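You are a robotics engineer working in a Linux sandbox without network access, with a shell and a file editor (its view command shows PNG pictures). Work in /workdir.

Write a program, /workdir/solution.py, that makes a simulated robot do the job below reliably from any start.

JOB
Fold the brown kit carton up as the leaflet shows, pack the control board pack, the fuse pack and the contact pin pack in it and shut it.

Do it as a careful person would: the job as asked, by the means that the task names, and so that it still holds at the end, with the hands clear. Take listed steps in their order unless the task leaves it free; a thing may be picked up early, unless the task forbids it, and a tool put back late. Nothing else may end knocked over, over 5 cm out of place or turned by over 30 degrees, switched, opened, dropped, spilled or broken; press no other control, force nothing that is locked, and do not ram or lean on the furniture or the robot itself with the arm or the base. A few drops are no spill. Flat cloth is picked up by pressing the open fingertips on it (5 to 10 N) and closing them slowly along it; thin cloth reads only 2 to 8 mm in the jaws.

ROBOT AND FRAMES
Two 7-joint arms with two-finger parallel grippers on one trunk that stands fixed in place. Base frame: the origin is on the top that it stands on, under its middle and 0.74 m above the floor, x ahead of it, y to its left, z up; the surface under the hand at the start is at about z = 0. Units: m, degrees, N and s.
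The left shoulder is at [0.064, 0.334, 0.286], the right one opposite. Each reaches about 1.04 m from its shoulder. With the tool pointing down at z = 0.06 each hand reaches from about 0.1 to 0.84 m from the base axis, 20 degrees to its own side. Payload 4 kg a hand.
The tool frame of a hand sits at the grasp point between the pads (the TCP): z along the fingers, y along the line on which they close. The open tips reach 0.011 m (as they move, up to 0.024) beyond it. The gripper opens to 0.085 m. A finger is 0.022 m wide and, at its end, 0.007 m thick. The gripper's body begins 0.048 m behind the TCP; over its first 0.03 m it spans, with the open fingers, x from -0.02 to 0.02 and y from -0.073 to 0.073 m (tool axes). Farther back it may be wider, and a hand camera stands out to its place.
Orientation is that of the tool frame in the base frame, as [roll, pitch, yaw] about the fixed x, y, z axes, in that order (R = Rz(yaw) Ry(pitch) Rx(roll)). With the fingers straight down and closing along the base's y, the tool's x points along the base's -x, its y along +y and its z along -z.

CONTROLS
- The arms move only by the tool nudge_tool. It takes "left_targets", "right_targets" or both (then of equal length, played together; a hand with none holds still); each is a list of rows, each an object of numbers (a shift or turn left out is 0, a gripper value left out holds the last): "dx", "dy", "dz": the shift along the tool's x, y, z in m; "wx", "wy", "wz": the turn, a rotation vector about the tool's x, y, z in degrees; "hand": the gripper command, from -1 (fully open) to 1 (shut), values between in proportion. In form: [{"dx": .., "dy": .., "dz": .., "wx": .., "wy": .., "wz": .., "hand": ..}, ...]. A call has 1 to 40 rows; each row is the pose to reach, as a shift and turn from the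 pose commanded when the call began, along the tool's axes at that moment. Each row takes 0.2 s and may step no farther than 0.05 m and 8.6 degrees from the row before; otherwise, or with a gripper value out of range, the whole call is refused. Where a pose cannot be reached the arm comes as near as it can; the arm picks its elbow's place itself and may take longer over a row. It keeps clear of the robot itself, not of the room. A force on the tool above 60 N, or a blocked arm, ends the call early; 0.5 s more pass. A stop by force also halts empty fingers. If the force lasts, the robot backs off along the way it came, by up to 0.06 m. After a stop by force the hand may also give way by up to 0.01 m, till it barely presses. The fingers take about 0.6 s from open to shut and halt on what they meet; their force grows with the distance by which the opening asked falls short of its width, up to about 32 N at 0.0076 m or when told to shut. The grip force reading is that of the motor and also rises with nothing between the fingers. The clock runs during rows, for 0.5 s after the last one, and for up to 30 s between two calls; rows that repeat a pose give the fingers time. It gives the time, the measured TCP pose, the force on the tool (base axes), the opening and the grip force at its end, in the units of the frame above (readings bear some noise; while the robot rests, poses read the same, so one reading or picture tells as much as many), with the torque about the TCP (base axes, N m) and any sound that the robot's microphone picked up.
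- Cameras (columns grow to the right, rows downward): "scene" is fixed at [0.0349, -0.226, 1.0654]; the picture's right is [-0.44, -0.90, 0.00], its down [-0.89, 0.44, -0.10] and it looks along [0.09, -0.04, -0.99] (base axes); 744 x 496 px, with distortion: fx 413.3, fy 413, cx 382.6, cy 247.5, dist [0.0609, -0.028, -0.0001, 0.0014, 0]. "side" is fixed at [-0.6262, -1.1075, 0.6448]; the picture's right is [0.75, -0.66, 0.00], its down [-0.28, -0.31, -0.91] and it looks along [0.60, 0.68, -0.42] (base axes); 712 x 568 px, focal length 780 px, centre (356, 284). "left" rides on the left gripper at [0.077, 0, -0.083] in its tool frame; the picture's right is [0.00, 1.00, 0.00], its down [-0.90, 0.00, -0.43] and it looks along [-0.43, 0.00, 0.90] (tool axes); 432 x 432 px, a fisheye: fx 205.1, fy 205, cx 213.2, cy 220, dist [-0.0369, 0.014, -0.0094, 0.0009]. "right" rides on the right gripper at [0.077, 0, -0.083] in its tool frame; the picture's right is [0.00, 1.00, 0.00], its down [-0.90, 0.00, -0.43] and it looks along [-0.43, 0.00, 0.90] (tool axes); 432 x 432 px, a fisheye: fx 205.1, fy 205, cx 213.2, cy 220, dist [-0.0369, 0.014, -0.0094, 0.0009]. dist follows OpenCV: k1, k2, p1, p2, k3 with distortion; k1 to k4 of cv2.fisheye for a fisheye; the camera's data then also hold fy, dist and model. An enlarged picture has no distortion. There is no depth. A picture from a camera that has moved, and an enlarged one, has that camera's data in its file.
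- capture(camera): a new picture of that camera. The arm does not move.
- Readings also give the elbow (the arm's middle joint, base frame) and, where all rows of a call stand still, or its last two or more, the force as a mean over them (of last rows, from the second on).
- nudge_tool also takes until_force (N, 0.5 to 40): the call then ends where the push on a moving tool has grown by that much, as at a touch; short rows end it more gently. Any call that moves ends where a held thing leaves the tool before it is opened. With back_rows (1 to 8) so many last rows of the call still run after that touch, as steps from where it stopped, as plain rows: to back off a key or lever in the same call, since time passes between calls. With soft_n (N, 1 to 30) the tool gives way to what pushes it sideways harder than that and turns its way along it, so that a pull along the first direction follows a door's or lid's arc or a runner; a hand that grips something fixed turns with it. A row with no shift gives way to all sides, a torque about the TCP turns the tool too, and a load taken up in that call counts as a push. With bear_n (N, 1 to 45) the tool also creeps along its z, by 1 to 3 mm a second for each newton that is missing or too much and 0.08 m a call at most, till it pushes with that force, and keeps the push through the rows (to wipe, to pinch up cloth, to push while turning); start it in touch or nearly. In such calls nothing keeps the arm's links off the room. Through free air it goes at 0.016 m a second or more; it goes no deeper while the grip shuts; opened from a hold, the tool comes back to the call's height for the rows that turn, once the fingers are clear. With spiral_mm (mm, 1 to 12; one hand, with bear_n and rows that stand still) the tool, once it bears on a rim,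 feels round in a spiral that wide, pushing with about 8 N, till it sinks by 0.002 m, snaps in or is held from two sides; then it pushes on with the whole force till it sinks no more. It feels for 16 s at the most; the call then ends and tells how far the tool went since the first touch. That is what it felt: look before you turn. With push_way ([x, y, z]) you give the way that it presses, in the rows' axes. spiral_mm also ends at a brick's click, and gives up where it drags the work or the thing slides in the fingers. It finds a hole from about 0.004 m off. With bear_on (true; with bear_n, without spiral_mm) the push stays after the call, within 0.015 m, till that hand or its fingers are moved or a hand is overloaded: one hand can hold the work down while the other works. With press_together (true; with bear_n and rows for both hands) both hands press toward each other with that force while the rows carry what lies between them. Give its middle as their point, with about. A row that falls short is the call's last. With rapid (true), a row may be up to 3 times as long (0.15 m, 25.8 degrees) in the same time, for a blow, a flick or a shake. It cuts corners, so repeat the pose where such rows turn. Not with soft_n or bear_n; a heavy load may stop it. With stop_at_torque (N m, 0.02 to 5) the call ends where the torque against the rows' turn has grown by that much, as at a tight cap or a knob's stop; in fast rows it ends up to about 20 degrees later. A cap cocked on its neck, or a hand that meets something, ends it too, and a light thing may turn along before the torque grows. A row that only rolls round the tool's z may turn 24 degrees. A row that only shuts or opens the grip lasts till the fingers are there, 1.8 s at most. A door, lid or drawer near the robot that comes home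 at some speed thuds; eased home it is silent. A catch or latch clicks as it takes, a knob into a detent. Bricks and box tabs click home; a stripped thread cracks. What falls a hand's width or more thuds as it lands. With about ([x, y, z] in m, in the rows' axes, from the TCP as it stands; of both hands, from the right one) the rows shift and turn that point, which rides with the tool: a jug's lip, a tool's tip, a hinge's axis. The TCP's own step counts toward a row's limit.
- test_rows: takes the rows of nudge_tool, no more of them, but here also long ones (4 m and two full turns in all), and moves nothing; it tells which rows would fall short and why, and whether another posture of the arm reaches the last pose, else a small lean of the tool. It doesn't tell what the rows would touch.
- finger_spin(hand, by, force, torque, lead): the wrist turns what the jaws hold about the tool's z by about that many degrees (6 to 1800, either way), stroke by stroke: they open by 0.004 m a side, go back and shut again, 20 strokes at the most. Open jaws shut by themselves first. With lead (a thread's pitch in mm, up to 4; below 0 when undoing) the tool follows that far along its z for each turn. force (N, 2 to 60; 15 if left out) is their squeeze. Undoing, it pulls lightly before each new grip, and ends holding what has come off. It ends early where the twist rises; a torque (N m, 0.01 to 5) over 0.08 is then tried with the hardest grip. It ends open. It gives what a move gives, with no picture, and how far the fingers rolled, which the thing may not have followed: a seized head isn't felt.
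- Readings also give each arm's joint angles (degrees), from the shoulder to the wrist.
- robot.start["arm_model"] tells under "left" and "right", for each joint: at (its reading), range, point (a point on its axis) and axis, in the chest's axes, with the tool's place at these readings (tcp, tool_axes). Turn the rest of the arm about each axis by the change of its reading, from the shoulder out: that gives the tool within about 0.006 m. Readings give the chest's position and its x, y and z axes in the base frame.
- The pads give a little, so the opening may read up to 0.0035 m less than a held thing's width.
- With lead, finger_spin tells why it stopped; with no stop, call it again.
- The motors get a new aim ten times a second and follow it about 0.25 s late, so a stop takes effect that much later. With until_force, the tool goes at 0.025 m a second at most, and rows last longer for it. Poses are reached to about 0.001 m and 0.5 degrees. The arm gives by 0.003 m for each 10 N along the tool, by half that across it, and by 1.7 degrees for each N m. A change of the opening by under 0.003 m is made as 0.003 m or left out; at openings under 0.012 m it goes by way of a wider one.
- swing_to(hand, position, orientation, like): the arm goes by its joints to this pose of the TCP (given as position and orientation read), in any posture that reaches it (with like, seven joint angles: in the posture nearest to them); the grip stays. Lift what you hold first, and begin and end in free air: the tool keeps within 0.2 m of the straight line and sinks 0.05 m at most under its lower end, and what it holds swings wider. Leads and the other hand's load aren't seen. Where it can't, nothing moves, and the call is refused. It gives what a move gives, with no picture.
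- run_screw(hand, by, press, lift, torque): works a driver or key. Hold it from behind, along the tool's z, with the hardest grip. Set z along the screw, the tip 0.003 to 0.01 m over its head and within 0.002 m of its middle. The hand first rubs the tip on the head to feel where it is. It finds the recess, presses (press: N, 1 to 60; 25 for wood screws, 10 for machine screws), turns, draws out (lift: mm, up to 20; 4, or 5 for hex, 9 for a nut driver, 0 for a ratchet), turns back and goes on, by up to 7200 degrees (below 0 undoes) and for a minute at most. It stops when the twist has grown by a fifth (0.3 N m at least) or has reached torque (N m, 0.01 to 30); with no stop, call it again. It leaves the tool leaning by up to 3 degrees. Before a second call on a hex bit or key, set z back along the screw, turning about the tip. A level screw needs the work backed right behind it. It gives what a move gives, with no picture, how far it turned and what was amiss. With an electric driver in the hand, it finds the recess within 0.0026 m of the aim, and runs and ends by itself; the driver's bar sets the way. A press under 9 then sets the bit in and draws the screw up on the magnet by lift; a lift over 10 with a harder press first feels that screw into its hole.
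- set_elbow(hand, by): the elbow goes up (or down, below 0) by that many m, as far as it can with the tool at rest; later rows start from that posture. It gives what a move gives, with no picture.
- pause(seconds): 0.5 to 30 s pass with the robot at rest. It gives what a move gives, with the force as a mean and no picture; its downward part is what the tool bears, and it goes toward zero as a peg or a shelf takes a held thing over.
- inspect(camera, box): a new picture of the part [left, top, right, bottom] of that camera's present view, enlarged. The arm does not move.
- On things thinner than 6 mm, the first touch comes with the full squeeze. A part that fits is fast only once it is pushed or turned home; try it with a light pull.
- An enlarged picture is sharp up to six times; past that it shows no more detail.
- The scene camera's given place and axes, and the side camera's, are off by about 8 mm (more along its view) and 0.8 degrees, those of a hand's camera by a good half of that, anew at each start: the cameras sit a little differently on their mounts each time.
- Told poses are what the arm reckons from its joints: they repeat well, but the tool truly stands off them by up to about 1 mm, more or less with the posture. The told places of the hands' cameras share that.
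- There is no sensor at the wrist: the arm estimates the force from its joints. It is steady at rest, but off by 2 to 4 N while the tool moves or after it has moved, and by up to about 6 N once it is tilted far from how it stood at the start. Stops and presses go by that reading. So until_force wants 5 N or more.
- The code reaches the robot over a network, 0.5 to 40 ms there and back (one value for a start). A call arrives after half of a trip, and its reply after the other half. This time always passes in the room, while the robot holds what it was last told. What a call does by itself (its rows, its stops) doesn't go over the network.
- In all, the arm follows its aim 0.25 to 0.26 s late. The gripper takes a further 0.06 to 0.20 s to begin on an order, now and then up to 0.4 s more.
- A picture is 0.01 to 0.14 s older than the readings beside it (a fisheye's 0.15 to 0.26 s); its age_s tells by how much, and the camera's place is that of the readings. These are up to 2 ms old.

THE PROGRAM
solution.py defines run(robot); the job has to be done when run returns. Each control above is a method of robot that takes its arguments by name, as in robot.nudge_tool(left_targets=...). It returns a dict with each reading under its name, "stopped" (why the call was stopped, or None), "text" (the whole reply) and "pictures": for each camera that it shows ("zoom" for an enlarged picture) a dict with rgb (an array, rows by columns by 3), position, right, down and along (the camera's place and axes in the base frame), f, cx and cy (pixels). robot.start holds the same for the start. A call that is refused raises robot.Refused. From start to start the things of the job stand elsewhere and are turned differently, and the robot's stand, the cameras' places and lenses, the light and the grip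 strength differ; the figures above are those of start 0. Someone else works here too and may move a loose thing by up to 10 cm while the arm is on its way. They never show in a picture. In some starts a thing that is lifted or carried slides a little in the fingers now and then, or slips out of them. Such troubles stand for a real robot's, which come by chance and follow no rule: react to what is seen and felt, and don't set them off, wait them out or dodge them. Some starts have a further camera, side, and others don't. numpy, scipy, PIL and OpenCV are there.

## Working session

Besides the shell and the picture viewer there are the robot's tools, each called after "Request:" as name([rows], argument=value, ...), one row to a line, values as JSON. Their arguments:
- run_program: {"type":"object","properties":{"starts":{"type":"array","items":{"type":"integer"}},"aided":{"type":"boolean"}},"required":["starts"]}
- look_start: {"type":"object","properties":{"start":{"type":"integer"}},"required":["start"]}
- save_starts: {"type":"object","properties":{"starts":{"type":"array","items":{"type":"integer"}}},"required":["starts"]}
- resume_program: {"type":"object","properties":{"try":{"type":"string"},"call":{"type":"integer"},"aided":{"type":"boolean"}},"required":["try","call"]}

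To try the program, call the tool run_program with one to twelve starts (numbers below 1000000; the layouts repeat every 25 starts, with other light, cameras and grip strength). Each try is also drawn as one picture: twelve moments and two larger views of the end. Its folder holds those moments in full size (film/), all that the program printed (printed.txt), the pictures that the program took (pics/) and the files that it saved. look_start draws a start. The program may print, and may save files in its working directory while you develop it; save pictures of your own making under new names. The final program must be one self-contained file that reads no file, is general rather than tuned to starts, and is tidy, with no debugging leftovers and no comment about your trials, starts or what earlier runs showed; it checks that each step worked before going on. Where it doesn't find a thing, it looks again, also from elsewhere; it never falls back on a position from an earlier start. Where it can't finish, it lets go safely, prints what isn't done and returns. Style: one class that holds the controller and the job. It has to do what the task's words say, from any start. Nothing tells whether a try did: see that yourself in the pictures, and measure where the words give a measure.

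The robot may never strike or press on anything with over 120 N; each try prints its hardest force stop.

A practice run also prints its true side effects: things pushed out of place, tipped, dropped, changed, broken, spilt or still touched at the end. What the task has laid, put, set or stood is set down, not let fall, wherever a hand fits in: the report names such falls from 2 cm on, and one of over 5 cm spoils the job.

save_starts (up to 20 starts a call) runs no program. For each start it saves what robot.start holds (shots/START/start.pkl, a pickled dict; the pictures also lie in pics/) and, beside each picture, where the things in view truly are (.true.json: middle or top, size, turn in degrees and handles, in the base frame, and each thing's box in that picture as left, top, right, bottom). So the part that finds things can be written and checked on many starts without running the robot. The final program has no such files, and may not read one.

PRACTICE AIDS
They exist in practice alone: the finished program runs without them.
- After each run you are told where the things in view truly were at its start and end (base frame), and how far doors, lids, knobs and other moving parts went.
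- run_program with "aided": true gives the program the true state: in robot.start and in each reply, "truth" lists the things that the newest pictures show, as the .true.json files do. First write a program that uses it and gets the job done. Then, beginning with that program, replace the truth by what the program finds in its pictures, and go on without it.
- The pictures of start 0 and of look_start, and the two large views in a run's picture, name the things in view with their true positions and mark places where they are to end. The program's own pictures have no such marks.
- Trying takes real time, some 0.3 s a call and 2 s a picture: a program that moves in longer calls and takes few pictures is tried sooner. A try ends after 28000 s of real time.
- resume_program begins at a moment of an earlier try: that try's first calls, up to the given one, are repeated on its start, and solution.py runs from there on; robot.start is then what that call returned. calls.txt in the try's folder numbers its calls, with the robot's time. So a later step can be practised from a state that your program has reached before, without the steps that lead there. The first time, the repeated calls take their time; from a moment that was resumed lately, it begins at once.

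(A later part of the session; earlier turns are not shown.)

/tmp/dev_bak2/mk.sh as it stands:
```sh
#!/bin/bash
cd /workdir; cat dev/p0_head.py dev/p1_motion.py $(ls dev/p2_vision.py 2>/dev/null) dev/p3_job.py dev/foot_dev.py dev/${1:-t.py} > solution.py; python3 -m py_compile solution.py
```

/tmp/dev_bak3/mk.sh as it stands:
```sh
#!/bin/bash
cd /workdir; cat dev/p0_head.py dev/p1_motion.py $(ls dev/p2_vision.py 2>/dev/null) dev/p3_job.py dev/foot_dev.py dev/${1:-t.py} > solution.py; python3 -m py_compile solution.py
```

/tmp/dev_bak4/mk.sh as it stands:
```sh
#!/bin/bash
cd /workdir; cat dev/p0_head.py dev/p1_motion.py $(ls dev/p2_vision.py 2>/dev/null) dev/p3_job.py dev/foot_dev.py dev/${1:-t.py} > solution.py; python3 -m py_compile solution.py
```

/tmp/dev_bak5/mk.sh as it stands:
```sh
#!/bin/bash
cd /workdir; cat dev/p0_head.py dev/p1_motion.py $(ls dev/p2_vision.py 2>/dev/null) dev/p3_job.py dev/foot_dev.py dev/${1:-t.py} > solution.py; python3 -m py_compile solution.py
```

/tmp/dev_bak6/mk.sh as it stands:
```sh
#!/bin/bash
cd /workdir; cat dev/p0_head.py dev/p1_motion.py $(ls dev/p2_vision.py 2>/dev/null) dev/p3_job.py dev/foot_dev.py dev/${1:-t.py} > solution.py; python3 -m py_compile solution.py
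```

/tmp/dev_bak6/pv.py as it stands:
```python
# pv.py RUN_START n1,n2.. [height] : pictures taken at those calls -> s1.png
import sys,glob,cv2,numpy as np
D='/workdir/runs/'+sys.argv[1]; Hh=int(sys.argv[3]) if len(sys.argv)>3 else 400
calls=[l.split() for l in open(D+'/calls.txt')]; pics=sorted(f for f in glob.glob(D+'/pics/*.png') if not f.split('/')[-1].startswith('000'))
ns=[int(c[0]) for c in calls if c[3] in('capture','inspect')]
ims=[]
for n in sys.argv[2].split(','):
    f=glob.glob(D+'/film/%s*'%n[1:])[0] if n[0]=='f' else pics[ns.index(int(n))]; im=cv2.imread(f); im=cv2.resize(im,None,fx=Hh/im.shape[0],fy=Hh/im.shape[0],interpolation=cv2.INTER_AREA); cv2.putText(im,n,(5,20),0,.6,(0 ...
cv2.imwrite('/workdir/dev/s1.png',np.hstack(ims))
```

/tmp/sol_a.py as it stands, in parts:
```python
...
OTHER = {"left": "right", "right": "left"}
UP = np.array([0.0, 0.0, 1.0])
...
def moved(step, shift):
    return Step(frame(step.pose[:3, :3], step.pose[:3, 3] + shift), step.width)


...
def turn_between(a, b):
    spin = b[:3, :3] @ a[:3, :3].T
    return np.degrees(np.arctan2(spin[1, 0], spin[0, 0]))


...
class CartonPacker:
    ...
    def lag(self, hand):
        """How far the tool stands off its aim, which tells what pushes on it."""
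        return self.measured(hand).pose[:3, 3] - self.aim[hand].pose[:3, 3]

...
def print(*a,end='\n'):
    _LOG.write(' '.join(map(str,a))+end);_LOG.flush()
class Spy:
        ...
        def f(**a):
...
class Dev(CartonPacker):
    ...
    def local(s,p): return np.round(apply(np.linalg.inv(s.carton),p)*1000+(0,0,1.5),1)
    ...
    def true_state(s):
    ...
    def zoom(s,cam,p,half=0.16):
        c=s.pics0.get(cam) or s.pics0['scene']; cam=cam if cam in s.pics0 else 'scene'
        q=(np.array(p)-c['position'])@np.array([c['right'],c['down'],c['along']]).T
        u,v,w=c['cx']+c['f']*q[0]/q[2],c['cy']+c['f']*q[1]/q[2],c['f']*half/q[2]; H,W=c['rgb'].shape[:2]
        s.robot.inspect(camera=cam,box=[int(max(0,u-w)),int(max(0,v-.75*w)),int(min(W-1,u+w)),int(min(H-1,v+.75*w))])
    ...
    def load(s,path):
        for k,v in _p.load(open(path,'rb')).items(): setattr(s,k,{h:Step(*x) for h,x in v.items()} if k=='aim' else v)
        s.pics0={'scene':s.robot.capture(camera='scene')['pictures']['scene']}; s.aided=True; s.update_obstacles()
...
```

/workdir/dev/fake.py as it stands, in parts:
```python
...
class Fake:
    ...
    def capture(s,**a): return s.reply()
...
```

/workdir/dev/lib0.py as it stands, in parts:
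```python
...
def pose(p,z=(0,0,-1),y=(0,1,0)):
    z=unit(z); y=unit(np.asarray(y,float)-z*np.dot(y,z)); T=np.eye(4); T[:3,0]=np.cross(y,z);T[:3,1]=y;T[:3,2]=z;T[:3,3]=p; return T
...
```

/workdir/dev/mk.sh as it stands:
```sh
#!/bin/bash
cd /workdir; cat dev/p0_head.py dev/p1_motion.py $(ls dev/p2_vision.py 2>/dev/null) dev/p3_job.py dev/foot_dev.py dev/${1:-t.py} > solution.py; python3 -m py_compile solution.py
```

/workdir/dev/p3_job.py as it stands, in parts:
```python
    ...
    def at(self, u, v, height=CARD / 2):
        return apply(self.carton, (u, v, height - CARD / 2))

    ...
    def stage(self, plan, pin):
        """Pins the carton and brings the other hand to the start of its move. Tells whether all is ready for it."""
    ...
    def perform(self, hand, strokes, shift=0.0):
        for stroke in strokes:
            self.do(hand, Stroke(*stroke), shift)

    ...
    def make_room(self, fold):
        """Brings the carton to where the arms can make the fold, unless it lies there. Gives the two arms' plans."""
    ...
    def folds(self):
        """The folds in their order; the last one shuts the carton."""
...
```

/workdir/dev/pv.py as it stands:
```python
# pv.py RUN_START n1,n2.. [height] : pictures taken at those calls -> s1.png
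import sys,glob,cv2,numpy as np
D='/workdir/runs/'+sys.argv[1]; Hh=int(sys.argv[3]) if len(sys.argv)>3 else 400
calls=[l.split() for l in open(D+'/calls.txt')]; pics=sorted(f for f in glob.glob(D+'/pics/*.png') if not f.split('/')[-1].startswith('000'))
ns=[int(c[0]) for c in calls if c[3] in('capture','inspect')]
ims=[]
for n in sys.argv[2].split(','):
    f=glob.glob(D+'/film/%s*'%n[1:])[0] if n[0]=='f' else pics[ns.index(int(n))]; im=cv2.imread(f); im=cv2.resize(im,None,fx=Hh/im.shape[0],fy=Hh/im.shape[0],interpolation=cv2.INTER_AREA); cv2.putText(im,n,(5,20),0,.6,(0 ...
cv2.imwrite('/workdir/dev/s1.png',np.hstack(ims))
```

```bash
cd /workdir/dev; cat ../runs/071_start80/log.txt | sed 's/  */ /g' | cut -c1-150
```

```text
#1 t543 c2 == rim r -0.2 -0.1 v c1.6 pin 0.00,0.15 0.0 0.0 v c2.2
 REFUSED swing_to right it found no way there; nothing moved
 #27 t605 c4 r tip [ -0.2 -49.4 15.3] lag [0.4 3.9 1.9] F [-3. 6. 5.] w 0.0 
 #28 t608 c4 r tip [ 1.8 -61.1 9. ] lag [ 1.5 7.1 13. ] F [-6. 12. 33.] w 0.0 
 w [90, 70, 106, 90, 90, -4, 3] [ 2.2 -4.9 1.5] 0.2 [('brown kit carton', [0.243, -0.077, 0.003])]
 #30 t609 c4 r tip [ 2.1 -63.5 7.1] lag [ 1.8 10.3 7.2] F [-4. 19. 16.] w 0.0 
 #31 t610 c4 r tip [ 2.6 -63.7 6.2] lag [ 2.1 10.5 16.3] F [-4. 16. 41.] w 0.0 
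 w [90, 70, 109, 90, 90, -3, 2] [ 2.4 -4.9 1.5] 0.2 [('brown kit carton', [0.244, -0.077, 0.002])]
 #34 pause ['heard: click, click']
 w [90, 80, 99, 90, 90, -5, 4] [ 2.4 -5.1 1.5] 0.2 [('brown kit carton', [0.244, -0.078, 0.003])]
 #36 t614 c4 r tip [ 2.7 -64.1 4.9] lag [ 2.2 10.2 16.9] F [-3. 15. 43.] w 0.0 
 w [90, 81, 98, 90, 90, -5, 4] [ 2.4 -5.1 1.5] 0.2 [('brown kit carton', [0.244, -0.078, 0.003])]
 w [89, 83, 97, 90, 90, -5, 4] [ 2.6 -5.1 1.5] 0.1 [('brown kit carton', [0.244, -0.078, 0.003])]
 #40 t617 c4 r tip [ 2.8 -64.2 4.6] lag [ 2.3 10.2 18.6] F [-3. 15. 49.] w 0.0 
 w [89, 83, 96, 90, 90, -4, 3] [ 2.6 -5.1 1.5] 0.1 [('brown kit carton', [0.244, -0.078, 0.003])]
 w [89, 83, 96, 90, 90, -4, 3] [ 2.6 -5.3 1.5] 0.3 [('brown kit carton', [0.244, -0.078, 0.003])]
 #44 t620 c4 r tip [ 2.8 -64.2 4.5] lag [ 2.3 10.2 20.5] F [-3. 15. 53.] w 0.0 
 w [89, 84, 96, 90, 90, -4, 3] [ 2.6 -5.3 1.5] 0.3 [('brown kit carton', [0.244, -0.078, 0.003])]
#45 t620 c4 END
```

```bash
cd /workdir/dev; sed -n '/== rim/,$p' ../runs/069_start37/log.txt | head -22 | cut -c1-220; python3 - <<'E'
import pickle,numpy as np
R=pickle.load(open('/workdir/runs/069_start37/records.pkl','rb'))
for r in R:
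    if 240<r['n']<405: print(r['n'],r['truth'][0][:2,3].round(4),{k.replace('front','f').replace('back','b').replace('far ','F').replace('near ','N'):round(v) for k,v in r['truth'][1].items() if 'wing' not in k and k!='flap'})
E
python3 pv.py 069_start37 368,370,378,380 380
```

```text
#345 t589 c36 == rim r -0.0 -0.1 v c1.3 pin 0.00,0.15 0.0 0.0 v c2.2
  REFUSED swing_to right it found no way there; nothing moved
  #375 nudge_tool ['stopped in row 4 (left hand): the force on the tool passed its limit at 60 N (the readings are from after the stop); the commanded pose is now the measured one']
  #375 t636 c38 r tip [  0.4 -53.3  14.8] lag [0. 0. 0.] F [-0.  1.  0.] w 0.0 SHORT
#375 t636 c38 TROUBLE a hand was stopped on its way
#380 t640 c38  moved28 [ 0.248 -0.096] 2 err [-1.3  0.3] -0.1 {'front': (50, 51), 'rim': (9, 12), 'inner': (75, 73)} 
#380 t640 c39 == rim r -0.2 -0.1 v c1.6 pin 0.00,0.15 0.0 0.0 v c2.1
  #396 nudge_tool ['stopped in row 17 (right hand): the force on the tool passed its limit at 65 N (the readings are from after the stop); the commanded pose is now the measured one']
  #396 t661 c39 r tip [ -0.7 -36.6  34.5] lag [0. 0. 0.] F [0. 1. 2.] w 0.0 SHORT
#396 t661 c39 TROUBLE a hand was stopped on its way
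#401 t665 c40  track [ 0.25 -0.1 ] 1 err [-1.6  0.4] 0.3 {'front': (50, 51), 'rim': (10, 12), 'inner': (75, 73)} 
#401 t665 c40 == rim r -0.2 -0.1 v c1.5 pin 0.00,0.15 0.0 0.0 v c2.1
  #417 nudge_tool ['stopped in row 17 (right hand): the force on the tool passed its limit at 63 N (the readings are from after the stop); the commanded pose is now the measured one']
  #417 t685 c41 r tip [ -0.7 -36.5  34.9] lag [0. 0. 0.] F [-1.  1.  1.] w 0.0 SHORT
#417 t685 c41 TROUBLE a hand was stopped on its way
#422 t689 c41  track [ 0.25  -0.103] 2 err [-1.6  0.3] -0.1 {'front': (49, 50), 'rim': (11, 12), 'inner': (76, 73)} 
#422 t689 c42 == rim r -0.2 -0.1 v c1.6 pin 0.00,0.15 0.0 0.0 v c2.1
  #438 nudge_tool ['stopped in row 17 (right hand): the force on the tool passed its limit at 62 N (the readings are from after the stop); the commanded pose is now the measured one']
  #438 t709 c42 r tip [ -0.2 -36.6  35.8] lag [0. 0. 0.] F [-1.  1.  2.] w 0.0 SHORT
#438 t709 c42 TROUBLE a hand was stopped on its way
#443 t713 c43  track [ 0.25  -0.106] 1 err [-1.3  0.3] 0.2 {'front': (50, 50), 'rim': (11, 12), 'inner': (75, 73)} 
#443 t713 c43 == rim r -0.2 -0.1 v c1.6 pin 0.00,0.15 0.0 0.0 v c2.1
242 [ 0.2476 -0.0668] {'f': -2, 'rim': 1, 'inner': 1, 'b': 0, 'lid': 0, 'Fside': 84, 'Fb ear': 84, 'Nside': 80, 'Nf ear': 86, 'Nb ear': -26}
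250 [ 0.2474 -0.0682] {'f': -2, 'rim': 1, 'inner': 1, 'b': 1, 'Fside': 84, 'Ff ear': 84, 'Fb ear': 84, 'Nside': 80, 'Nf ear': 86, 'Nb ear': -26}
257 [ 0.2474 -0.0682] {'f': 0, 'rim': 1, 'inner': 1, 'b': 0, 'Fside': 84, 'Ff ear': 84, 'Fb ear': 84, 'Nside': 80, 'Nf ear': 86, 'Nb ear': -26}
265 [ 0.2474 -0.0682] {'f': 0, 'rim': 1, 'inner': 1, 'b': 0, 'Fside': 84, 'Ff ear': 84, 'Fb ear': 84, 'Nside': 87, 'Nf ear': 86, 'Nb ear': 85}
277 [ 0.2474 -0.0682] {'f': -2, 'rim': 1, 'inner': 1, 'b': 0, 'lid': 0, 'Fside': 84, 'Ff ear': 84, 'Fb ear': 84, 'Nside': 87, 'Nf ear': 86, 'Nb ear': 84}
284 [ 0.2474 -0.0682] {'f': 0, 'rim': 1, 'inner': 1, 'b': 0, 'lid': 0, 'Fside': 84, 'Ff ear': 84, 'Fb ear': 84, 'Nside': 87, 'Nf ear': 86, 'Nb ear': 84}
298 [ 0.2484 -0.0662] {'f': 1, 'rim': 12, 'inner': 34, 'b': 0, 'lid': 0, 'Fside': 84, 'Ff ear': 84, 'Fb ear': 84, 'Nside': 87, 'Nf ear': 86, 'Nb ear': 84}
305 [ 0.2484 -0.0662] {'f': 1, 'rim': 12, 'inner': 34, 'b': 0, 'lid': 0, 'Fside': 84, 'Ff ear': 84, 'Fb ear': 84, 'Nside': 87, 'Nf ear': 86, 'Nb ear': 84}
320 [ 0.2486 -0.0672] {'f': 0, 'rim': 8, 'inner': 66, 'b': 0, 'lid': 0, 'Fside': 84, 'Ff ear': 84, 'Fb ear': 84, 'Nside': 87, 'Nf ear': 86, 'Nb ear': 84}
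327 [ 0.2486 -0.0672] {'f': 0, 'rim': 8, 'inner': 66, 'b': 0, 'lid': 0, 'Fside': 84, 'Ff ear': 84, 'Fb ear': 84, 'Nside': 87, 'Nf ear': 86, 'Nb ear': 84}
341 [ 0.2488 -0.0666] {'f': 49, 'rim': 11, 'inner': 66, 'b': 0, 'lid': 0, 'Fside': 84, 'Ff ear': 84, 'Fb ear': 84, 'Nside': 86, 'Nf ear': 86, 'Nb ear': 84}
360 [ 0.2477 -0.0677] {'f': 48, 'rim': 11, 'inner': 66, 'b': 0, 'lid': 0, 'Ff ear': 84, 'Fb ear': 84, 'Nf ear': 86, 'Nb ear': 84}
367 [ 0.2477 -0.0677] {'f': 48, 'rim': 11, 'inner': 66, 'b': 0, 'lid': 0, 'Ff ear': 84, 'Fb ear': 84, 'Nf ear': 86, 'Nb ear': 84}
376 [ 0.2482 -0.0964] {'f': 51, 'rim': 12, 'inner': 73, 'b': 0, 'lid': 0, 'Fside': 89, 'Ff ear': 86, 'Fb ear': 84, 'Nside': 89, 'Nf ear': 86, 'Nb ear': 84}
382 [ 0.248  -0.0963] {'f': 51, 'rim': 12, 'inner': 73, 'b': 0, 'lid': 0, 'Ff ear': 86, 'Fb ear': 84, 'Nf ear': 86, 'Nb ear': 84}
389 [ 0.2483 -0.0963] {'f': 51, 'rim': 12, 'inner': 73, 'b': 0, 'lid': 0, 'Ff ear': 86, 'Fb ear': 84, 'Nf ear': 86, 'Nb ear': 84}
397 [ 0.2498 -0.1002] {'f': 51, 'rim': 12, 'inner': 73, 'b': 0, 'lid': 0, 'Fside': 89, 'Ff ear': 86, 'Fb ear': 84, 'Nside': 90, 'Nf ear': 87, 'Nb ear': 84}
403 [ 0.25   -0.1003] {'f': 51, 'rim': 12, 'inner': 73, 'b': 0, 'lid': 0, 'Ff ear': 86, 'Fb ear': 84, 'Nf ear': 87, 'Nb ear': 84}Traceback (most recent call last):
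  File "/workdir/dev/pv.py", line 8, in <module>
    f=glob.glob(D+'/film/%s*'%n[1:])[0] if n[0]=='f' else pics[ns.index(int(n))]; im=cv2.imread(f); im=cv2.resize(im,None,fx=Hh/im.shape[0],fy=Hh/im.shape[0],interpolation=cv2.INTER_AREA); cv2.putText(im,n,(5,20),0,.6,(0,0,255),2); ims.append(im)
                                                               ~~~~~~~~^^^^^^^^
ValueError: 368 is not in list
```

```bash
cd /workdir/dev; ls ../runs/069_start37/*.pkl; cat > t.py <<'E'
def trial(d):
    d.load('/workdir/runs/069_start37/state345.pkl')
    def watch(s,st):
        if s.works=='roll_works' and st.pace<0.02:
            return (1 if st.pace<0.006 else 3),['front','rim','inner','far front ear','near front ear','far side','near side','back','lid']
    d.watch=watch
    F=[f for f in d.folds() if f.name=='rim'][0]; d.now='rim'; d.works='roll_works'
    plan,pin=d.make_room(F); d.stage(plan,pin)
    hand,(*rolling,slide,press,clear,seat,away)=plan.move.hand,plan.move.tag
    z=lambda:d.zoom('side',d.at(0,-0.07,0.03),0.12)
    d.perform(hand,rolling[:2]); z()
    st=rolling[2]
    for k in range(0,len(st.steps)):
        d.perform(hand,[(st.steps[k:k+1],st.pace)])
        if k%3==2 or np.linalg.norm(d.lag(hand))>0.012: z(); print('  pose',d.local(d.true_state()[0][:3,3]) if d.true_state()[0] is not None else None)
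        if np.linalg.norm(d.lag(hand))>0.012: return
    d.perform(hand,[rolling[3],slide,press]); z()
E
./mk.sh
```

```text
../runs/069_start37/map.pkl
../runs/069_start37/records.pkl
../runs/069_start37/state150.pkl
../runs/069_start37/state179.pkl
../runs/069_start37/state201.pkl
../runs/069_start37/state223.pkl
../runs/069_start37/state246.pkl
../runs/069_start37/state269.pkl
../runs/069_start37/state302.pkl
../runs/069_start37/state324.pkl
../runs/069_start37/state345.pkl
```

Request:
resume_program(try="069_start37", call=345, aided=true)

```text
start 37: the program ran to its end; ended at 653 s after 72 calls; force stops 0; side effects: kit is still touched; kit lid is still touched; kit roll is still touched; kit inner is still touched; picture: runs/072_start37/film.png
truly, at the start (base frame, m): brown kit carton middle [0.135, 0.155, 0.002], turned 9.0 degrees; control board pack middle [-0.009, 0.59, 0.01], turned -82.0 degrees; brown kit carton inside top [0.134, 0.157, 0.003], turned 9.0 degrees; fuse pack middle [0.202, 0.519, 0.009], turned -4.0 degrees; contact pin pack middle [0.232, -0.235, 0.009], turned -180.0 degrees; brown kit carton right front ear middle [0.265, 0.073, 0.002], turned to -0.0 degrees (shut 90.0, open 0.0); brown kit carton right side middle [0.249, 0.174, 0.002], turned to 0.0 degrees (shut 90.0, open 0.0); brown kit carton inner wall middle [0.16, 0.002, 0.002], turned to 0.0 degrees (shut 90.0, open 0.0); brown kit carton wall top middle [0.156, 0.028, 0.002], turned to -0.0 degrees (shut 90.0, open 0.0); brown kit carton front wall middle [0.151, 0.055, 0.002], turned to -0.0 degrees (shut 90.0, open 0.0); brown kit carton right back ear middle [0.232, 0.273, 0.002], turned to 0.0 degrees (shut 90.0, open 0.0);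 brown kit carton back wall middle [0.118, 0.254, 0.002], turned to -0.0 degrees (shut 90.0, open 0.0); brown kit carton left front ear middle [0.037, 0.035, 0.002], turned to -0.0 degrees (shut 90.0, open 0.0); brown kit carton right lid wing middle [0.206, 0.369, 0.002], turned to 0.0 degrees (shut 90.0, open 0.0); brown kit carton left side middle [0.02, 0.136, 0.002], turned to 0.0 degrees (shut 90.0, open 0.0)
truly, at the end (base frame, m): brown kit carton middle [0.25, -0.073, 0.003], turned 2.0 degrees; control board pack middle [-0.009, 0.59, 0.01], turned -82.0 degrees; brown kit carton inside top [0.25, -0.071, 0.004], turned 2.0 degrees; fuse pack middle [0.231, 0.541, 0.009], turned 1.0 degrees; contact pin pack middle [0.139, 0.63, 0.009], turned 0.0 degrees; brown kit carton inner wall middle [0.252, -0.144, 0.027], turned to 99.5 degrees (shut 90.0, open 0.0); brown kit carton front wall middle [0.252, -0.15, 0.026], turned to 89.6 degrees (shut 90.0, open 0.0); brown kit carton wall top middle [0.252, -0.147, 0.05], turned to 80.9 degrees (shut 90.0, open 0.0); brown kit carton lid middle [0.243, 0.123, 0.001], turned to 3.2 degrees (shut 90.0, open 0.0); brown kit carton back wall middle [0.246, 0.028, 0.003], turned to -4.2 degrees (shut 90.0, open 0.0); brown kit carton left front ear middle [0.19, -0.149, 0.025], turned to 89.6 degrees (shut 90.0, open 0.0); brown kit carton right front ear middle [0.314, -0.145, 0.025], turned to 89.6 degrees (shut 90.0, open 0.0); brown kit carton left back ear middle [0.183, 0.0, 0.028], turned to 84.4 degrees (shut 90.0, open 0.0); brown kit carton right back ear middle [0.312, 0.005, 0.028], turned to 83.6 degrees (shut 90.0, open 0.0); brown kit carton left side middle [0.158, -0.076, 0.027], turned to 90.1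 degrees (shut 90.0, open 0.0); brown kit carton right side middle [0.341, -0.07, 0.027], turned to 90.1 degrees (shut 90.0, open 0.0)
truly, parts that move: brown kit carton right front ear turns from 90 (shut) to 0 (open) degrees: -0 at the start, -50.2 to 145.1 on the way, 89.6 at the end; brown kit carton right side turns from 90 (shut) to 0 (open) degrees: 0 at the start, 0 to 152.4 on the way, 90.1 at the end; brown kit carton inner wall turns from 90 (shut) to 0 (open) degrees: 0 at the start, 0 to 133.5 on the way, 99.5 at the end; brown kit carton wall top turns from 90 (shut) to 0 (open) degrees: -0 at the start, -0 to 80.9 on the way, 80.9 at the end; brown kit carton front wall turns from 90 (shut) to 0 (open) degrees: -0 at the start, -3.3 to 90.6 on the way, 89.6 at the end; brown kit carton right back ear turns from 90 (shut) to 0 (open) degrees: 0 at the start, -50.2 to 144.4 on the way, 83.6 at the end; brown kit carton back wall turns from 90 (shut) to 0 (open) degrees: -0 at the start, -4.2 to 0.9 on the way, -4.2 at the end; brown kit carton left front ear turns from 90 (shut) to 0 (open) degrees: -0 at the start, -54.9 to 148.1 on the way, 89.6 at the end
```

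```bash
cd /workdir/dev; cat ../runs/072_start37/log.txt | sed 's/  */ /g' | cut -c1-150
```

```text
#1 t590 c1 == rim r -0.0 -0.1 v c1.3 pin 0.00,0.15 0.0 0.0 v c2.2
 w r [ -0.4 -98.9 72.7] lag [-0.4 -0.3 0.2] F [ 0. -1. 1.] 0 [49, 11, 66, 84, 86, 999, 999, 0, 0]
 w r [ -0.4 -63.5 62.5] lag [-0.4 0.2 0.3] F [-0. -2. 2.] 0 [72, 14, 82, 86, 87, 999, 999, 0, 0]
 w r [ -0.1 -53.7 56.2] lag [-0.1 0.6 -0.2] F [-0. -1. 2.] 0 [77, 15, 89, 87, 88, 999, 86, 0, 0]
 w r [ -0. -46.4 51.2] lag [-0. 0.4 0.8] F [-1. 0. 2.] 0 [78, 16, 94, 88, 88, 84, 86, 0, 0]
 w r [ 0.3 -41. 45.5] lag [0.3 0.3 1. ] F [-1. 0. 1.] 0 [81, 17, 99, 88, 88, 85, 86, 0, 0]
 w r [ -0.2 -38.2 39.2] lag [-0.2 0. 0.7] F [-1. 0. 3.] 0 [82, 18, 104, 89, 89, 86, 86, 0, 0]
 pose [ 1.2 -0.1 1.5]
 w r [ -0.1 -37.7 34.3] lag [-0.1 0.9 1.1] F [-0. 1. 4.] 0 [84, 18, 109, 89, 89, 87, 87, 0, 0]
 w r [ 0.2 -38.8 28.9] lag [0.2 1. 0.9] F [-2. 2. 4.] 0 [86, 19, 114, 89, 89, 88, 88, 0, 0]
 w r [ 0.1 -40.7 25.1] lag [0. 1.5 1.4] F [-1. 3. 3.] 0 [87, 20, 119, 89, 89, 88, 88, 0, 0]
 pose [ 1.2 -0.1 1.5]
 w r [ 0.2 -43.6 21.1] lag [0.1 1.8 1.3] F [-2. 3. 3.] 0 [89, 20, 127, 90, 90, 89, 89, 0, 0]
 w r [ 0.3 -47.2 17.3] lag [0.2 1.9 1. ] F [-2. 5. 2.] 0 [90, 22, 134, 90, 90, 89, 89, 0, 0]
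 w r [ 0.3 -49.1 15.8] lag [0.3 4.2 2.4] F [-3. 7. 6.] 0 [90, 26, 133, 90, 90, 89, 89, 0, 0]
 pose [ 1.1 -0.3 1.5]
 w r [ 1.5 -53.7 15.6] lag [1.4 6. 0.6] F [-1. 13. -0.] 0 [91, 29, 132, 90, 90, 90, 90, -2, 1]
 w r [ 2.3 -55.3 15. ] lag [2.2 9.3 1.1] F [-3. 17. 0.] 0 [91, 31, 132, 90, 90, 90, 90, -2, 2]
 w r [ 2.8 -57.4 10.6] lag [2.6 7.7 9.6] F [-3. 13. 26.] 0 [91, 42, 127, 90, 90, 90, 90, -2, 2]
 w r [ 2.8 -60. 8.9] lag [2.6 7.9 7.9] F [-2. 14. 20.] 0 [91, 47, 125, 90, 90, 90, 90, -3, 2]
 w r [ 2.7 -60.1 7.7] lag [ 2.5 8. 11.6] F [-2. 13. 31.] 0 [90, 60, 114, 90, 90, 90, 90, -3, 2]
 w r [ 2.7 -60. 7.4] lag [2.5 8. 7.4] F [-2. 14. 21.] 0 [90, 63, 111, 90, 90, 90, 90, -3, 3]
 w r [ 2.9 -64.2 5.8] lag [2.5 9.7 5.8] F [-1. 16. 13.] 0 [90, 63, 116, 90, 90, 90, 90, -4, 3]
 #70 nudge_tool ['heard: click, click']
 w r [ 2.9 -64.3 4. ] lag [ 2.6 9.9 13.9] F [-2. 14. 35.] 0 [90, 81, 100, 90, 90, 90, 90, -4, 3]
#72 t653 c4 END
```

```bash
cd /workdir/dev; cat > t.py <<'E'
def trial(d):
    d.load('/workdir/runs/069_start37/state345.pkl')
    F=[f for f in d.folds() if f.name=='rim'][0]; d.now='rim'; d.works='roll_works'
    plan,pin=d.make_room(F); d.stage(plan,pin)
    hand,(*rolling,slide,press,clear,seat,away)=plan.move.hand,plan.move.tag
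    def peek():
        d.robot.capture(camera=hand); d.seen=dict(d.robot.fresh); pose,ang=d.true_state()
        print('   w',[round(ang.get(x,999)) for x in ['front','rim','inner','far front ear','near front ear','far side','near side','back','lid']],d.local(pose[:3,3]), '%.1f'%turn_between(d.carton,pose),'pin lag',(d.lag(OTHER[hand])*1000).round(1),d.state[OTHER[hand]+'_force'])
    d.loud=True; peek()
    for st in (*rolling,slide,press):
        d.perform(hand,[st]); peek()
        if np.linalg.norm(d.lag(hand)[:2])>0.013: d.zoom('side',d.at(0,-0.07,0.03),0.12); return
E
./mk.sh; sed -n 368,376p ../runs/069_start37/calls.txt
```

```text
368 624.9 s pause
369 624.9 s capture
370 626.0 s pause
371 626.0 s capture
372 627.3 s nudge_tool
373 630.7 s nudge_tool
374 634.6 s nudge_tool
375 635.9 s nudge_tool
376 637.7 s nudge_tool
```

Request:
resume_program(try="069_start37", call=345, aided=true)

```text
start 37: the program ran to its end; ended at 645 s after 39 calls; force stops 0; side effects: kit is still touched; kit lid is still touched; kit roll is still touched; kit inner is still touched; picture: runs/073_start37/film.png
truly, at the start (base frame, m): brown kit carton middle [0.135, 0.155, 0.002], turned 9.0 degrees; control board pack middle [-0.009, 0.59, 0.01], turned -82.0 degrees; brown kit carton inside top [0.134, 0.157, 0.003], turned 9.0 degrees; fuse pack middle [0.202, 0.519, 0.009], turned -4.0 degrees; contact pin pack middle [0.232, -0.235, 0.009], turned -180.0 degrees; brown kit carton right front ear middle [0.265, 0.073, 0.002], turned to -0.0 degrees (shut 90.0, open 0.0); brown kit carton right side middle [0.249, 0.174, 0.002], turned to 0.0 degrees (shut 90.0, open 0.0); brown kit carton inner wall middle [0.16, 0.002, 0.002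], turned to 0.0 degrees (shut 90.0, open 0.0); brown kit carton wall top middle [0.156, 0.028, 0.002], turned to -0.0 degrees (shut 90.0, open 0.0); brown kit carton front wall middle [0.151, 0.055, 0.002], turned to -0.0 degrees (shut 90.0, open 0.0); brown kit carton right back ear middle [0.232, 0.273, 0.002], turned to 0.0 degrees (shut 90.0, open 0.0); brown kit carton back wall middle [0.118, 0.254, 0.002], turned to -0.0 degrees (shut 90.0, open 0.0); brown kit carton left front ear middle [0.037, 0.035, 0.002], turned to -0.0 degrees (shut 90.0, open 0.0); brown kit carton right lid wing middle [0.206, 0.369, 0.002], turned to 0.0 degrees (shut 90.0, open 0.0); brown kit carton left side middle [0.02, 0.136, 0.002], turned to 0.0 degrees (shut 90.0, open 0.0)
truly, at the end (base frame, m): brown kit carton middle [0.249, -0.073, 0.003], turned 2.0 degrees; control board pack middle [-0.009, 0.59, 0.01], turned -82.0 degrees; brown kit carton inside top [0.249, -0.071, 0.004], turned 2.0 degrees; fuse pack middle [0.231, 0.541, 0.009], turned 1.0 degrees; contact pin pack middle [0.139, 0.63, 0.009], turned 0.0 degrees; brown kit carton inner wall middle [0.252, -0.144, 0.027], turned to 98.9 degrees (shut 90.0, open 0.0); brown kit carton front wall middle [0.252, -0.15, 0.026], turned to 89.5 degrees (shut 90.0, open 0.0); brown kit carton wall top middle [0.252, -0.147, 0.05], turned to 81.4 degrees (shut 90.0, open 0.0); brown kit carton lid middle [0.243, 0.123, 0.001], turned to 3.1 degrees (shut 90.0, open 0.0); brown kit carton back wall middle [0.246, 0.028, 0.003], turned to -4.1 degrees (shut 90.0, open 0.0); brown kit carton left front ear middle [0.189, -0.149, 0.026], turned to 89.6 degrees (shut 90.0, open 0.0); brown kit carton right front ear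 middle [0.314, -0.145, 0.026], turned to 89.6 degrees (shut 90.0, open 0.0); brown kit carton left back ear middle [0.182, 0.0, 0.028], turned to 84.4 degrees (shut 90.0, open 0.0); brown kit carton right back ear middle [0.312, 0.005, 0.028], turned to 83.6 degrees (shut 90.0, open 0.0); brown kit carton left side middle [0.158, -0.076, 0.027], turned to 89.5 degrees (shut 90.0, open 0.0); brown kit carton right side middle [0.341, -0.071, 0.027], turned to 89.5 degrees (shut 90.0, open 0.0)
truly, parts that move: brown kit carton right front ear turns from 90 (shut) to 0 (open) degrees: -0 at the start, -0 to 89.8 on the way, 89.6 at the end; brown kit carton right side turns from 90 (shut) to 0 (open) degrees: 0 at the start, 0 to 89.5 on the way, 89.5 at the end; brown kit carton inner wall turns from 90 (shut) to 0 (open) degrees: 0 at the start, 0 to 131.8 on the way, 98.9 at the end; brown kit carton wall top turns from 90 (shut) to 0 (open) degrees: -0 at the start, -0 to 81.4 on the way, 81.4 at the end; brown kit carton front wall turns from 90 (shut) to 0 (open) degrees: -0 at the start, -0 to 90.5 on the way, 89.5 at the end; brown kit carton right back ear turns from 90 (shut) to 0 (open) degrees: 0 at the start, 0 to 83.7 on the way, 83.6 at the end; brown kit carton back wall turns from 90 (shut) to 0 (open) degrees: -0 at the start, -4.1 to 0.3 on the way, -4.1 at the end; brown kit carton left front ear turns from 90 (shut) to 0 (open) degrees: -0 at the start, -0 to 89.8 on the way, 89.6 at the end
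```

```bash
cd /workdir/dev; cat ../runs/073_start37/log.txt | sed 's/  */ /g' | cut -c1-170
```

```text
#1 t590 c2 == rim r -0.0 -0.1 v c1.3 pin 0.00,0.15 0.0 0.0 v c2.2
 w [48, 11, 66, 84, 86, 999, 999, 0, 0] [ 1. -0.2 1.5] 0.1 pin lag [-0.2 -0. 13.7] [-3.8, 3.1, 39.6]
 #28 t631 c4 r tip [ -0.4 -133.4 63.5] lag [-0.3 -0.1 0. ] F [-1. 1. 0.] w 0.0 
 w [48, 11, 66, 84, 86, 999, 999, 0, 0] [ 1. -0.2 1.5] 0.1 pin lag [-0.2 -0. 13.7] [-3.9, 3.2, 39.5]
 #30 t635 c4 r tip [ -0.1 -54. 56.8] lag [-0. 0.3 0.4] F [ 0. -1. 1.] w 0.0 
 w [76, 15, 89, 87, 88, 999, 86, 0, 0] [ 1. -0.3 1.5] 0.1 pin lag [-0.2 -0. 13.7] [-3.9, 3.1, 39.5]
 #32 t639 c4 r tip [ 0.6 -48.9 15.7] lag [0.5 4.4 2.3] F [-3. 8. 6.] w 0.0 
 w [90, 28, 132, 90, 90, 89, 89, 0, 0] [ 0.9 -0.4 1.5] 0.1 pin lag [-0.2 -0.1 13.7] [-3.9, 3.0, 39.5]
 #34 t642 c4 r tip [ 2.3 -60.4 7.6] lag [ 2.1 7.7 11.5] F [-2. 11. 30.] w 0.0 
 w [90, 60, 114, 90, 90, 90, 90, -3, 2] [ 2.6 -5.6 1.5] 0.1 pin lag [ 1. -4.5 13.7] [-3.9, -2.2, 36.0]
 #36 t644 c4 r tip [ 2.3 -64.4 6. ] lag [2. 9.5 6. ] F [-1. 14. 16.] w 0.0 
 w [90, 63, 116, 90, 90, 90, 90, -4, 3] [ 2.6 -5.6 1.5] 0.1 pin lag [ 1. -4.5 13.7] [-3.9, -2.3, 35.8]
 #38 nudge_tool ['heard: click, click']
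 #38 t645 c4 r tip [ 2.4 -64.6 3.9] lag [ 2.1 9.5 13.9] F [-1. 13. 37.] w 0.0 
 w [90, 81, 99, 90, 90, 90, 90, -4, 3] [ 2.6 -5.6 1.5] 0.1 pin lag [ 1. -4.5 13.7] [-3.9, -2.3, 36.1]
#39 t645 c4 END
```

```bash
cd /workdir/runs/069_start37; ls film; sed -n 346,400p calls.txt | awk '{printf "%s:%s:%s ",$1,$2,substr($4,1,2)}'; echo; python3 - <<'E'
import pickle,numpy as np
R=pickle.load(open('records.pkl','rb'))
for r in R:
    if 340<r['n']<400: print(r['n'],r['got'][0][:2,3].round(4),r['shots'][0]['joints'])
R=pickle.load(open('../073_start37/records.pkl','rb'))
for r in R: print(r['n'],r['got'][0][:2,3].round(4),r['shots'][0]['joints'])
E
```

```text
00_0s.png
01_33s.png
02_58s.png
03_97s.png
04_142s.png
05_178s.png
06_249s.png
07_310s.png
08_431s.png
09_602s.png
10_669s.png
11_763s.png
346:592.2:nu 347:594.7:sw 348:597.1:sw 349:599.0:sw 350:600.4:sw 351:602.3:sw 352:604.0:sw 353:605.8:sw 354:607.6:sw 355:609.9:sw 356:611.9:sw 357:613.1:sw 358:613.9:sw 359:616.0:sw 360:618.0:sw 361:619.0:pa 362:619.0:ca 363:620.1:pa 364:620.1:ca 365:621.4:nu 366:622.9:nu 367:623.8:nu 368:624.9:pa 369:624.9:ca 370:626.0:pa 371:626.0:ca 372:627.3:nu 373:630.7:nu 374:634.6:nu 375:635.9:nu 376:637.7:nu 377:638.7:pa 378:638.7:ca 379:639.8:pa 380:639.8:ca 381:642.0:sw 382:644.4:sw 383:645.5:pa 384:645.5:ca 385:646.6:pa 386:646.6:ca 387:648.0:nu 388:649.5:nu 389:650.5:nu 390:651.5:pa 391:651.5:ca 392:652.6:pa 393:652.6:ca 394:654.0:nu 395:657.4:nu 396:661.3:nu 397:663.1:nu 398:664.1:pa 399:664.1:ca 400:665.2:pa 
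341 [ 0.2488 -0.0674] {'left': [58.5, 44.2, -20.3, 78.4, 15.8, 56.3, 7.0], 'right': [91.4, 41.4, 7.6, 134.7, 89.6, 26.0, -82.7]}
360 [ 0.2465 -0.0677] {'left': [51.7, 19.0, -1.9, 127.8, 1.3, 33.2, -56.1], 'right': [19.8, 11.6, -21.1, 136.1, 12.2, 36.4, -48.9]}
367 [ 0.2465 -0.0678] {'left': [53.0, 32.7, -0.7, 132.8, 1.8, 14.4, -57.0], 'right': [19.8, 11.6, -21.1, 136.1, 12.2, 36.4, -48.9]}
376 [ 0.2469 -0.0961] {'left': [51.9, 14.9, -1.9, 126.4, 0.7, 38.0, -55.8], 'right': [32.3, 13.8, -21.5, 126.2, 10.4, 44.1, -59.3]}
382 [ 0.2471 -0.0961] {'left': [54.6, 21.0, -2.0, 123.9, 1.1, 35.1, -58.9], 'right': [26.1, 14.3, -0.7, 132.4, -0.7, 44.0, -25.0]}
389 [ 0.2471 -0.0962] {'left': [55.2, 33.9, -1.1, 128.3, 1.5, 17.6, -59.1], 'right': [26.1, 14.3, -0.7, 132.4, -0.7, 44.0, -25.0]}
397 [ 0.2482 -0.0998] {'left': [54.6, 17.6, -1.8, 122.1, 0.6, 40.0, -58.2], 'right': [38.7, 13.7, -3.8, 120.7, -3.3, 54.7, -38.6]}
15 [ 0.2465 -0.0675] {'left': [53.7, 18.8, 0.6, 128.0, -0.3, 33.2, -54.6], 'right': [36.5, 10.4, -2.0, 136.6, 6.2, 35.8, -42.0]}
22 [ 0.2467 -0.0675] {'left': [53.8, 32.6, 0.4, 132.9, -0.8, 14.3, -54.4], 'right': [36.5, 10.4, -2.0, 136.6, 6.2, 35.8, -42.0]}
```

```bash
cd /workdir/dev; python3 pv.py 069_start37 369,371,378,380 400; cp s1.png s2.png; python3 pv.py 069_start37 391,393,f10 400; python3 -c "
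import cv2,numpy as np
a=cv2.imread('s2.png');b=cv2.imread('s1.png');w=max(a.shape[1],b.shape[1]);p=lambda i:np.pad(i,((0,0),(0,w-i.shape[1]),(0,0)));cv2.imwrite('s1.png',np.vstack([p(a),p(b)]))"
```

```text
(no output)
```

View /workdir/dev/s1.png

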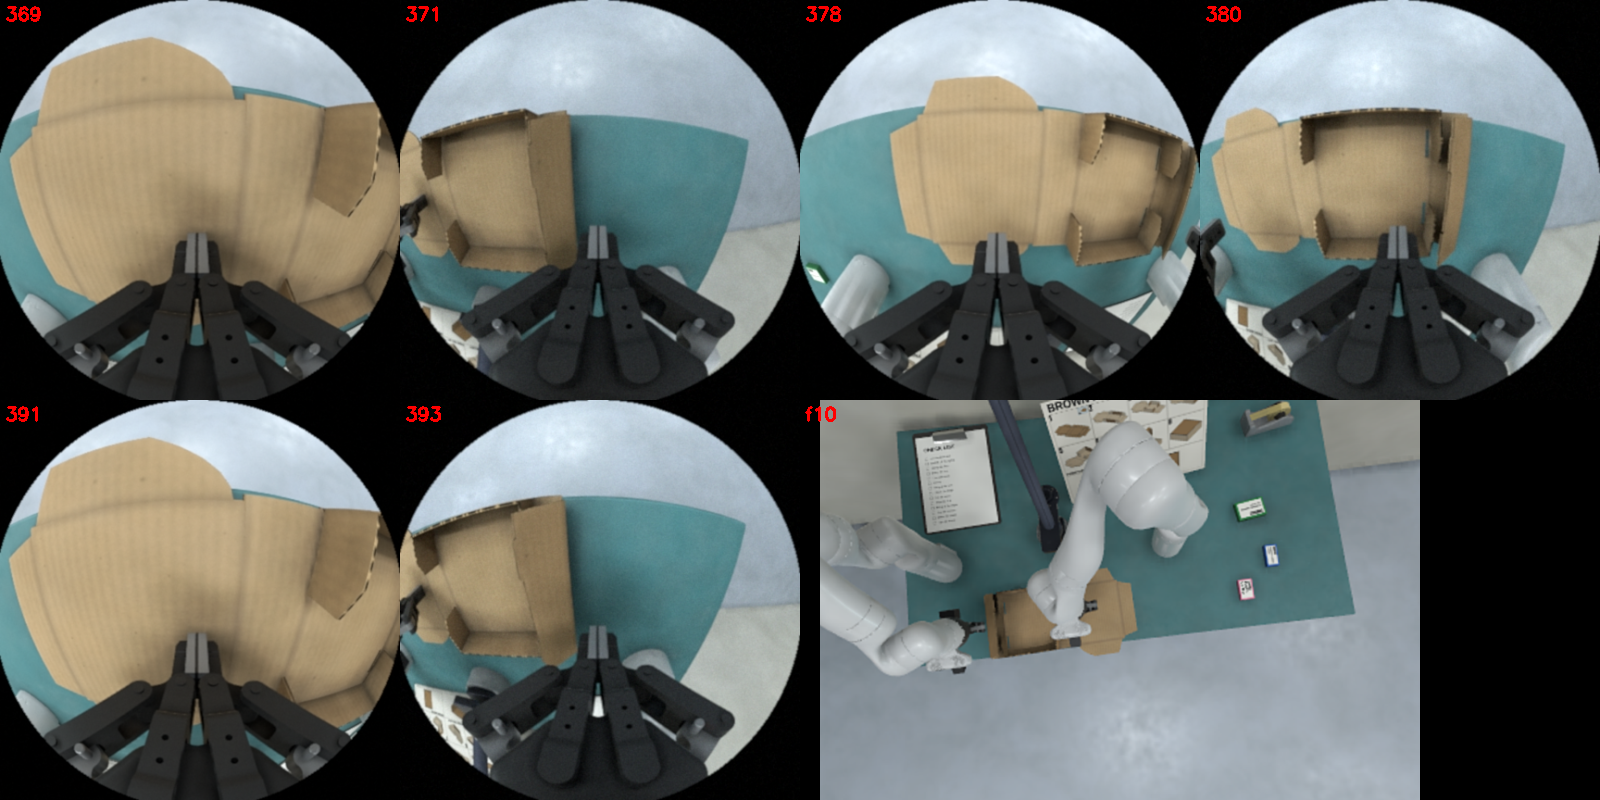

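```bash
cd /workdir/dev; cat > t.py <<'E'
def trial(d):
    d.load('/workdir/runs/069_start37/state345.pkl')
    F=[f for f in d.folds() if f.name=='rim'][0]; d.now='rim'; d.works='roll_works'
    plan,pin=d.make_room(F); d.stage(plan,pin)
    hand,(*rolling,slide,press,clear,seat,away)=plan.move.hand,plan.move.tag
    def peek():
        d.robot.capture(camera=hand); d.seen=dict(d.robot.fresh); pose,ang=d.true_state()
        print('   w',[round(ang.get(x,999)) for x in ['front','rim','inner','far front ear','near front ear','far side','near side','back','lid']],d.local(pose[:3,3]), '%.1f'%turn_between(d.carton,pose),'pin lag',(d.lag(OTHER[hand])*1000).round(1),d.state[OTHER[hand]+'_force'])
    d.loud=True
    d.perform(hand,[*rolling[:2],(rolling[2].steps[:-1],0.005)]); peek()
    for k in range(2):
        d.perform(hand,[([moved(d.aim[hand],0.02*d.lengthwise+0.02*UP),moved(d.aim[hand],0.02*d.lengthwise+0.09*UP)],0.02)]); peek()
        d.perform(hand,rolling[:2]); peek()
        for part in (rolling[2].steps[:5],rolling[2].steps[5:-1]):
            d.perform(hand,[(part,0.005)],(0.002*k)*d.across); peek()
            if np.linalg.norm(d.lag(hand))>0.007: d.zoom('side',d.at(0,-0.07,0.03),0.12); return
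E
./mk.sh
```

```text
(no output)
```

Request:
resume_program(try="069_start37", call=345, aided=true)

```text
start 37: the program ran to its end; ended at 647 s after 38 calls; force stops 0; side effects: kit lid is still touched; kit inner is still touched; picture: runs/074_start37/film.png
truly, at the start (base frame, m): brown kit carton middle [0.135, 0.155, 0.002], turned 9.0 degrees; control board pack middle [-0.009, 0.59, 0.01], turned -82.0 degrees; brown kit carton inside top [0.134, 0.157, 0.003], turned 9.0 degrees; fuse pack middle [0.202, 0.519, 0.009], turned -4.0 degrees; contact pin pack middle [0.232, -0.235, 0.009], turned -180.0 degrees; brown kit carton right front ear middle [0.265, 0.073, 0.002], turned to -0.0 degrees (shut 90.0, open 0.0); brown kit carton right side middle [0.249, 0.174, 0.002], turned to 0.0 degrees (shut 90.0, open 0.0); brown kit carton inner wall middle [0.16, 0.002, 0.002], turned to 0.0 degrees (shut 90.0, open 0.0); brown kit carton wall top middle [0.156, 0.028, 0.002], turned to -0.0 degrees (shut 90.0, open 0.0); brown kit carton front wall middle [0.151, 0.055, 0.002], turned to -0.0 degrees (shut 90.0, open 0.0); brown kit carton right back ear middle [0.232, 0.273, 0.002], turned to 0.0 degrees (shut 90.0, open 0.0); brown kit carton back wall middle [0.118, 0.254, 0.002], turned to -0.0 degrees (shut 90.0, open 0.0); brown kit carton left front ear middle [0.037, 0.035, 0.002], turned to -0.0 degrees (shut 90.0, open 0.0); brown kit carton right lid wing middle [0.206, 0.369, 0.002], turned to 0.0 degrees (shut 90.0, open 0.0); brown kit carton left side middle [0.02, 0.136, 0.002], turned to 0.0 degrees (shut 90.0, open 0.0)
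truly, at the end (base frame, m): brown kit carton middle [0.248, -0.068, 0.002], turned 2.0 degrees; control board pack middle [-0.009, 0.59, 0.01], turned -82.0 degrees; brown kit carton inside top [0.248, -0.066, 0.003], turned 2.0 degrees; fuse pack middle [0.231, 0.541, 0.009], turned 1.0 degrees; contact pin pack middle [0.139, 0.63, 0.009], turned 0.0 degrees; brown kit carton inner wall middle [0.25, -0.134, 0.047], turned to 109.4 degrees (shut 90.0, open 0.0); brown kit carton lid middle [0.242, 0.128, 0.001], turned to 0.1 degrees (shut 90.0, open 0.0); brown kit carton wall top middle [0.25, -0.157, 0.051], turned to 13.8 degrees (shut 90.0, open 0.0); brown kit carton back wall middle [0.245, 0.033, 0.001], turned to -0.1 degrees (shut 90.0, open 0.0); brown kit carton front wall middle [0.25, -0.151, 0.025], turned to 75.2 degrees (shut 90.0, open 0.0); brown kit carton left front ear middle [0.188, -0.142, 0.025], turned to 91.7 degrees (shut 90.0, open 0.0); brown kit carton right front ear middle [0.312, -0.138, 0.025], turned to 91.7 degrees (shut 90.0, open 0.0); brown kit carton left back ear middle [0.181, 0.006, 0.025], turned to 84.4 degrees (shut 90.0, open 0.0); brown kit carton right back ear middle [0.31, 0.01, 0.025], turned to 83.6 degrees (shut 90.0, open 0.0); brown kit carton left side middle [0.156, -0.071, 0.026], turned to 90.6 degrees (shut 90.0, open 0.0); brown kit carton right side middle [0.339, -0.065, 0.026], turned to 90.6 degrees (shut 90.0, open 0.0)
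truly, parts that move: brown kit carton right front ear turns from 90 (shut) to 0 (open) degrees: -0 at the start, -0 to 91.7 on the way, 91.7 at the end; brown kit carton right side turns from 90 (shut) to 0 (open) degrees: 0 at the start, 0 to 90.6 on the way, 90.6 at the end; brown kit carton inner wall turns from 90 (shut) to 0 (open) degrees: 0 at the start, 0 to 132.7 on the way, 109.4 at the end; brown kit carton wall top turns from 90 (shut) to 0 (open) degrees: -0 at the start, -0 to 22.5 on the way, 13.8 at the end; brown kit carton front wall turns from 90 (shut) to 0 (open) degrees: -0 at the start, -0 to 90.3 on the way, 75.2 at the end; brown kit carton right back ear turns from 90 (shut) to 0 (open) degrees: 0 at the start, 0 to 83.7 on the way, 83.6 at the end; brown kit carton back wall turns from 90 (shut) to 0 (open) degrees: -0 at the start, -0.1 to 0.3 on the way, -0.1 at the end; brown kit carton left front ear turns from 90 (shut) to 0 (open) degrees: -0 at the start, -0 to 91.7 on the way, 91.7 at the end
```

```bash
cd /workdir/dev; cat ../runs/074_start37/log.txt | sed 's/  */ /g' | cut -c1-170
```

```text
#1 t590 c1 == rim r -0.0 -0.1 v c1.3 pin 0.00,0.15 0.0 0.0 v c2.2
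 #27 t631 c3 r tip [ -0.4 -133.5 63.6] lag [-0.4 -0.2 0.1] F [ 1. -0. 0.] w 0.0 
 #28 t634 c3 r tip [ 0.3 -54.4 56.8] lag [ 0.3 -0.1 0.4] F [ 1. -1. 2.] w 0.0 
 #29 t638 c3 r tip [ 0.3 -47.1 17.4] lag [0.2 1.9 1.1] F [-1. 6. 3.] w 0.0 
 w [90, 22, 133, 90, 90, 89, 89, 0, 0] [ 1.2 -0.2 1.5] 0.1 pin lag [-0.3 -0. 13.7] [-4.5, 3.3, 37.6]
 #31 t639 c3 r tip [ -2.8 -29.3 107. ] lag [-0.6 0. 0.7] F [ 0. -1. 0.] w 0.0 
 w [50, 10, 71, 86, 86, 999, 999, 0, 0] [ 1.3 -0.1 1.5] 0.1 pin lag [-0.3 -0. 13.7] [-4.5, 3.4, 37.5]
 #33 t641 c3 r tip [ -0.2 -133. 63.6] lag [-0.2 0.3 0.1] F [-0. -1. 2.] w 0.0 
 #34 t645 c3 r tip [ 0.4 -53.9 56.3] lag [ 0.4 0.4 -0.1] F [-1. -2. 2.] w 0.0 
 w [72, 14, 94, 88, 88, 999, 88, 0, 0] [ 1.3 -0.1 1.5] 0.2 pin lag [-0.3 -0. 13.7] [-4.5, 3.4, 37.4]
 #36 t647 c3 r tip [ 0.4 -36.9 35.5] lag [0.3 2.8 7.5] F [-4. 1. 20.] w 0.0 
 w [75, 14, 109, 92, 92, 90, 90, 0, 0] [ 1.2 -0.2 1.5] 0.1 pin lag [-0.3 -0. 13.7] [-4.7, 3.4, 37.6]
#38 t647 c3 END
```

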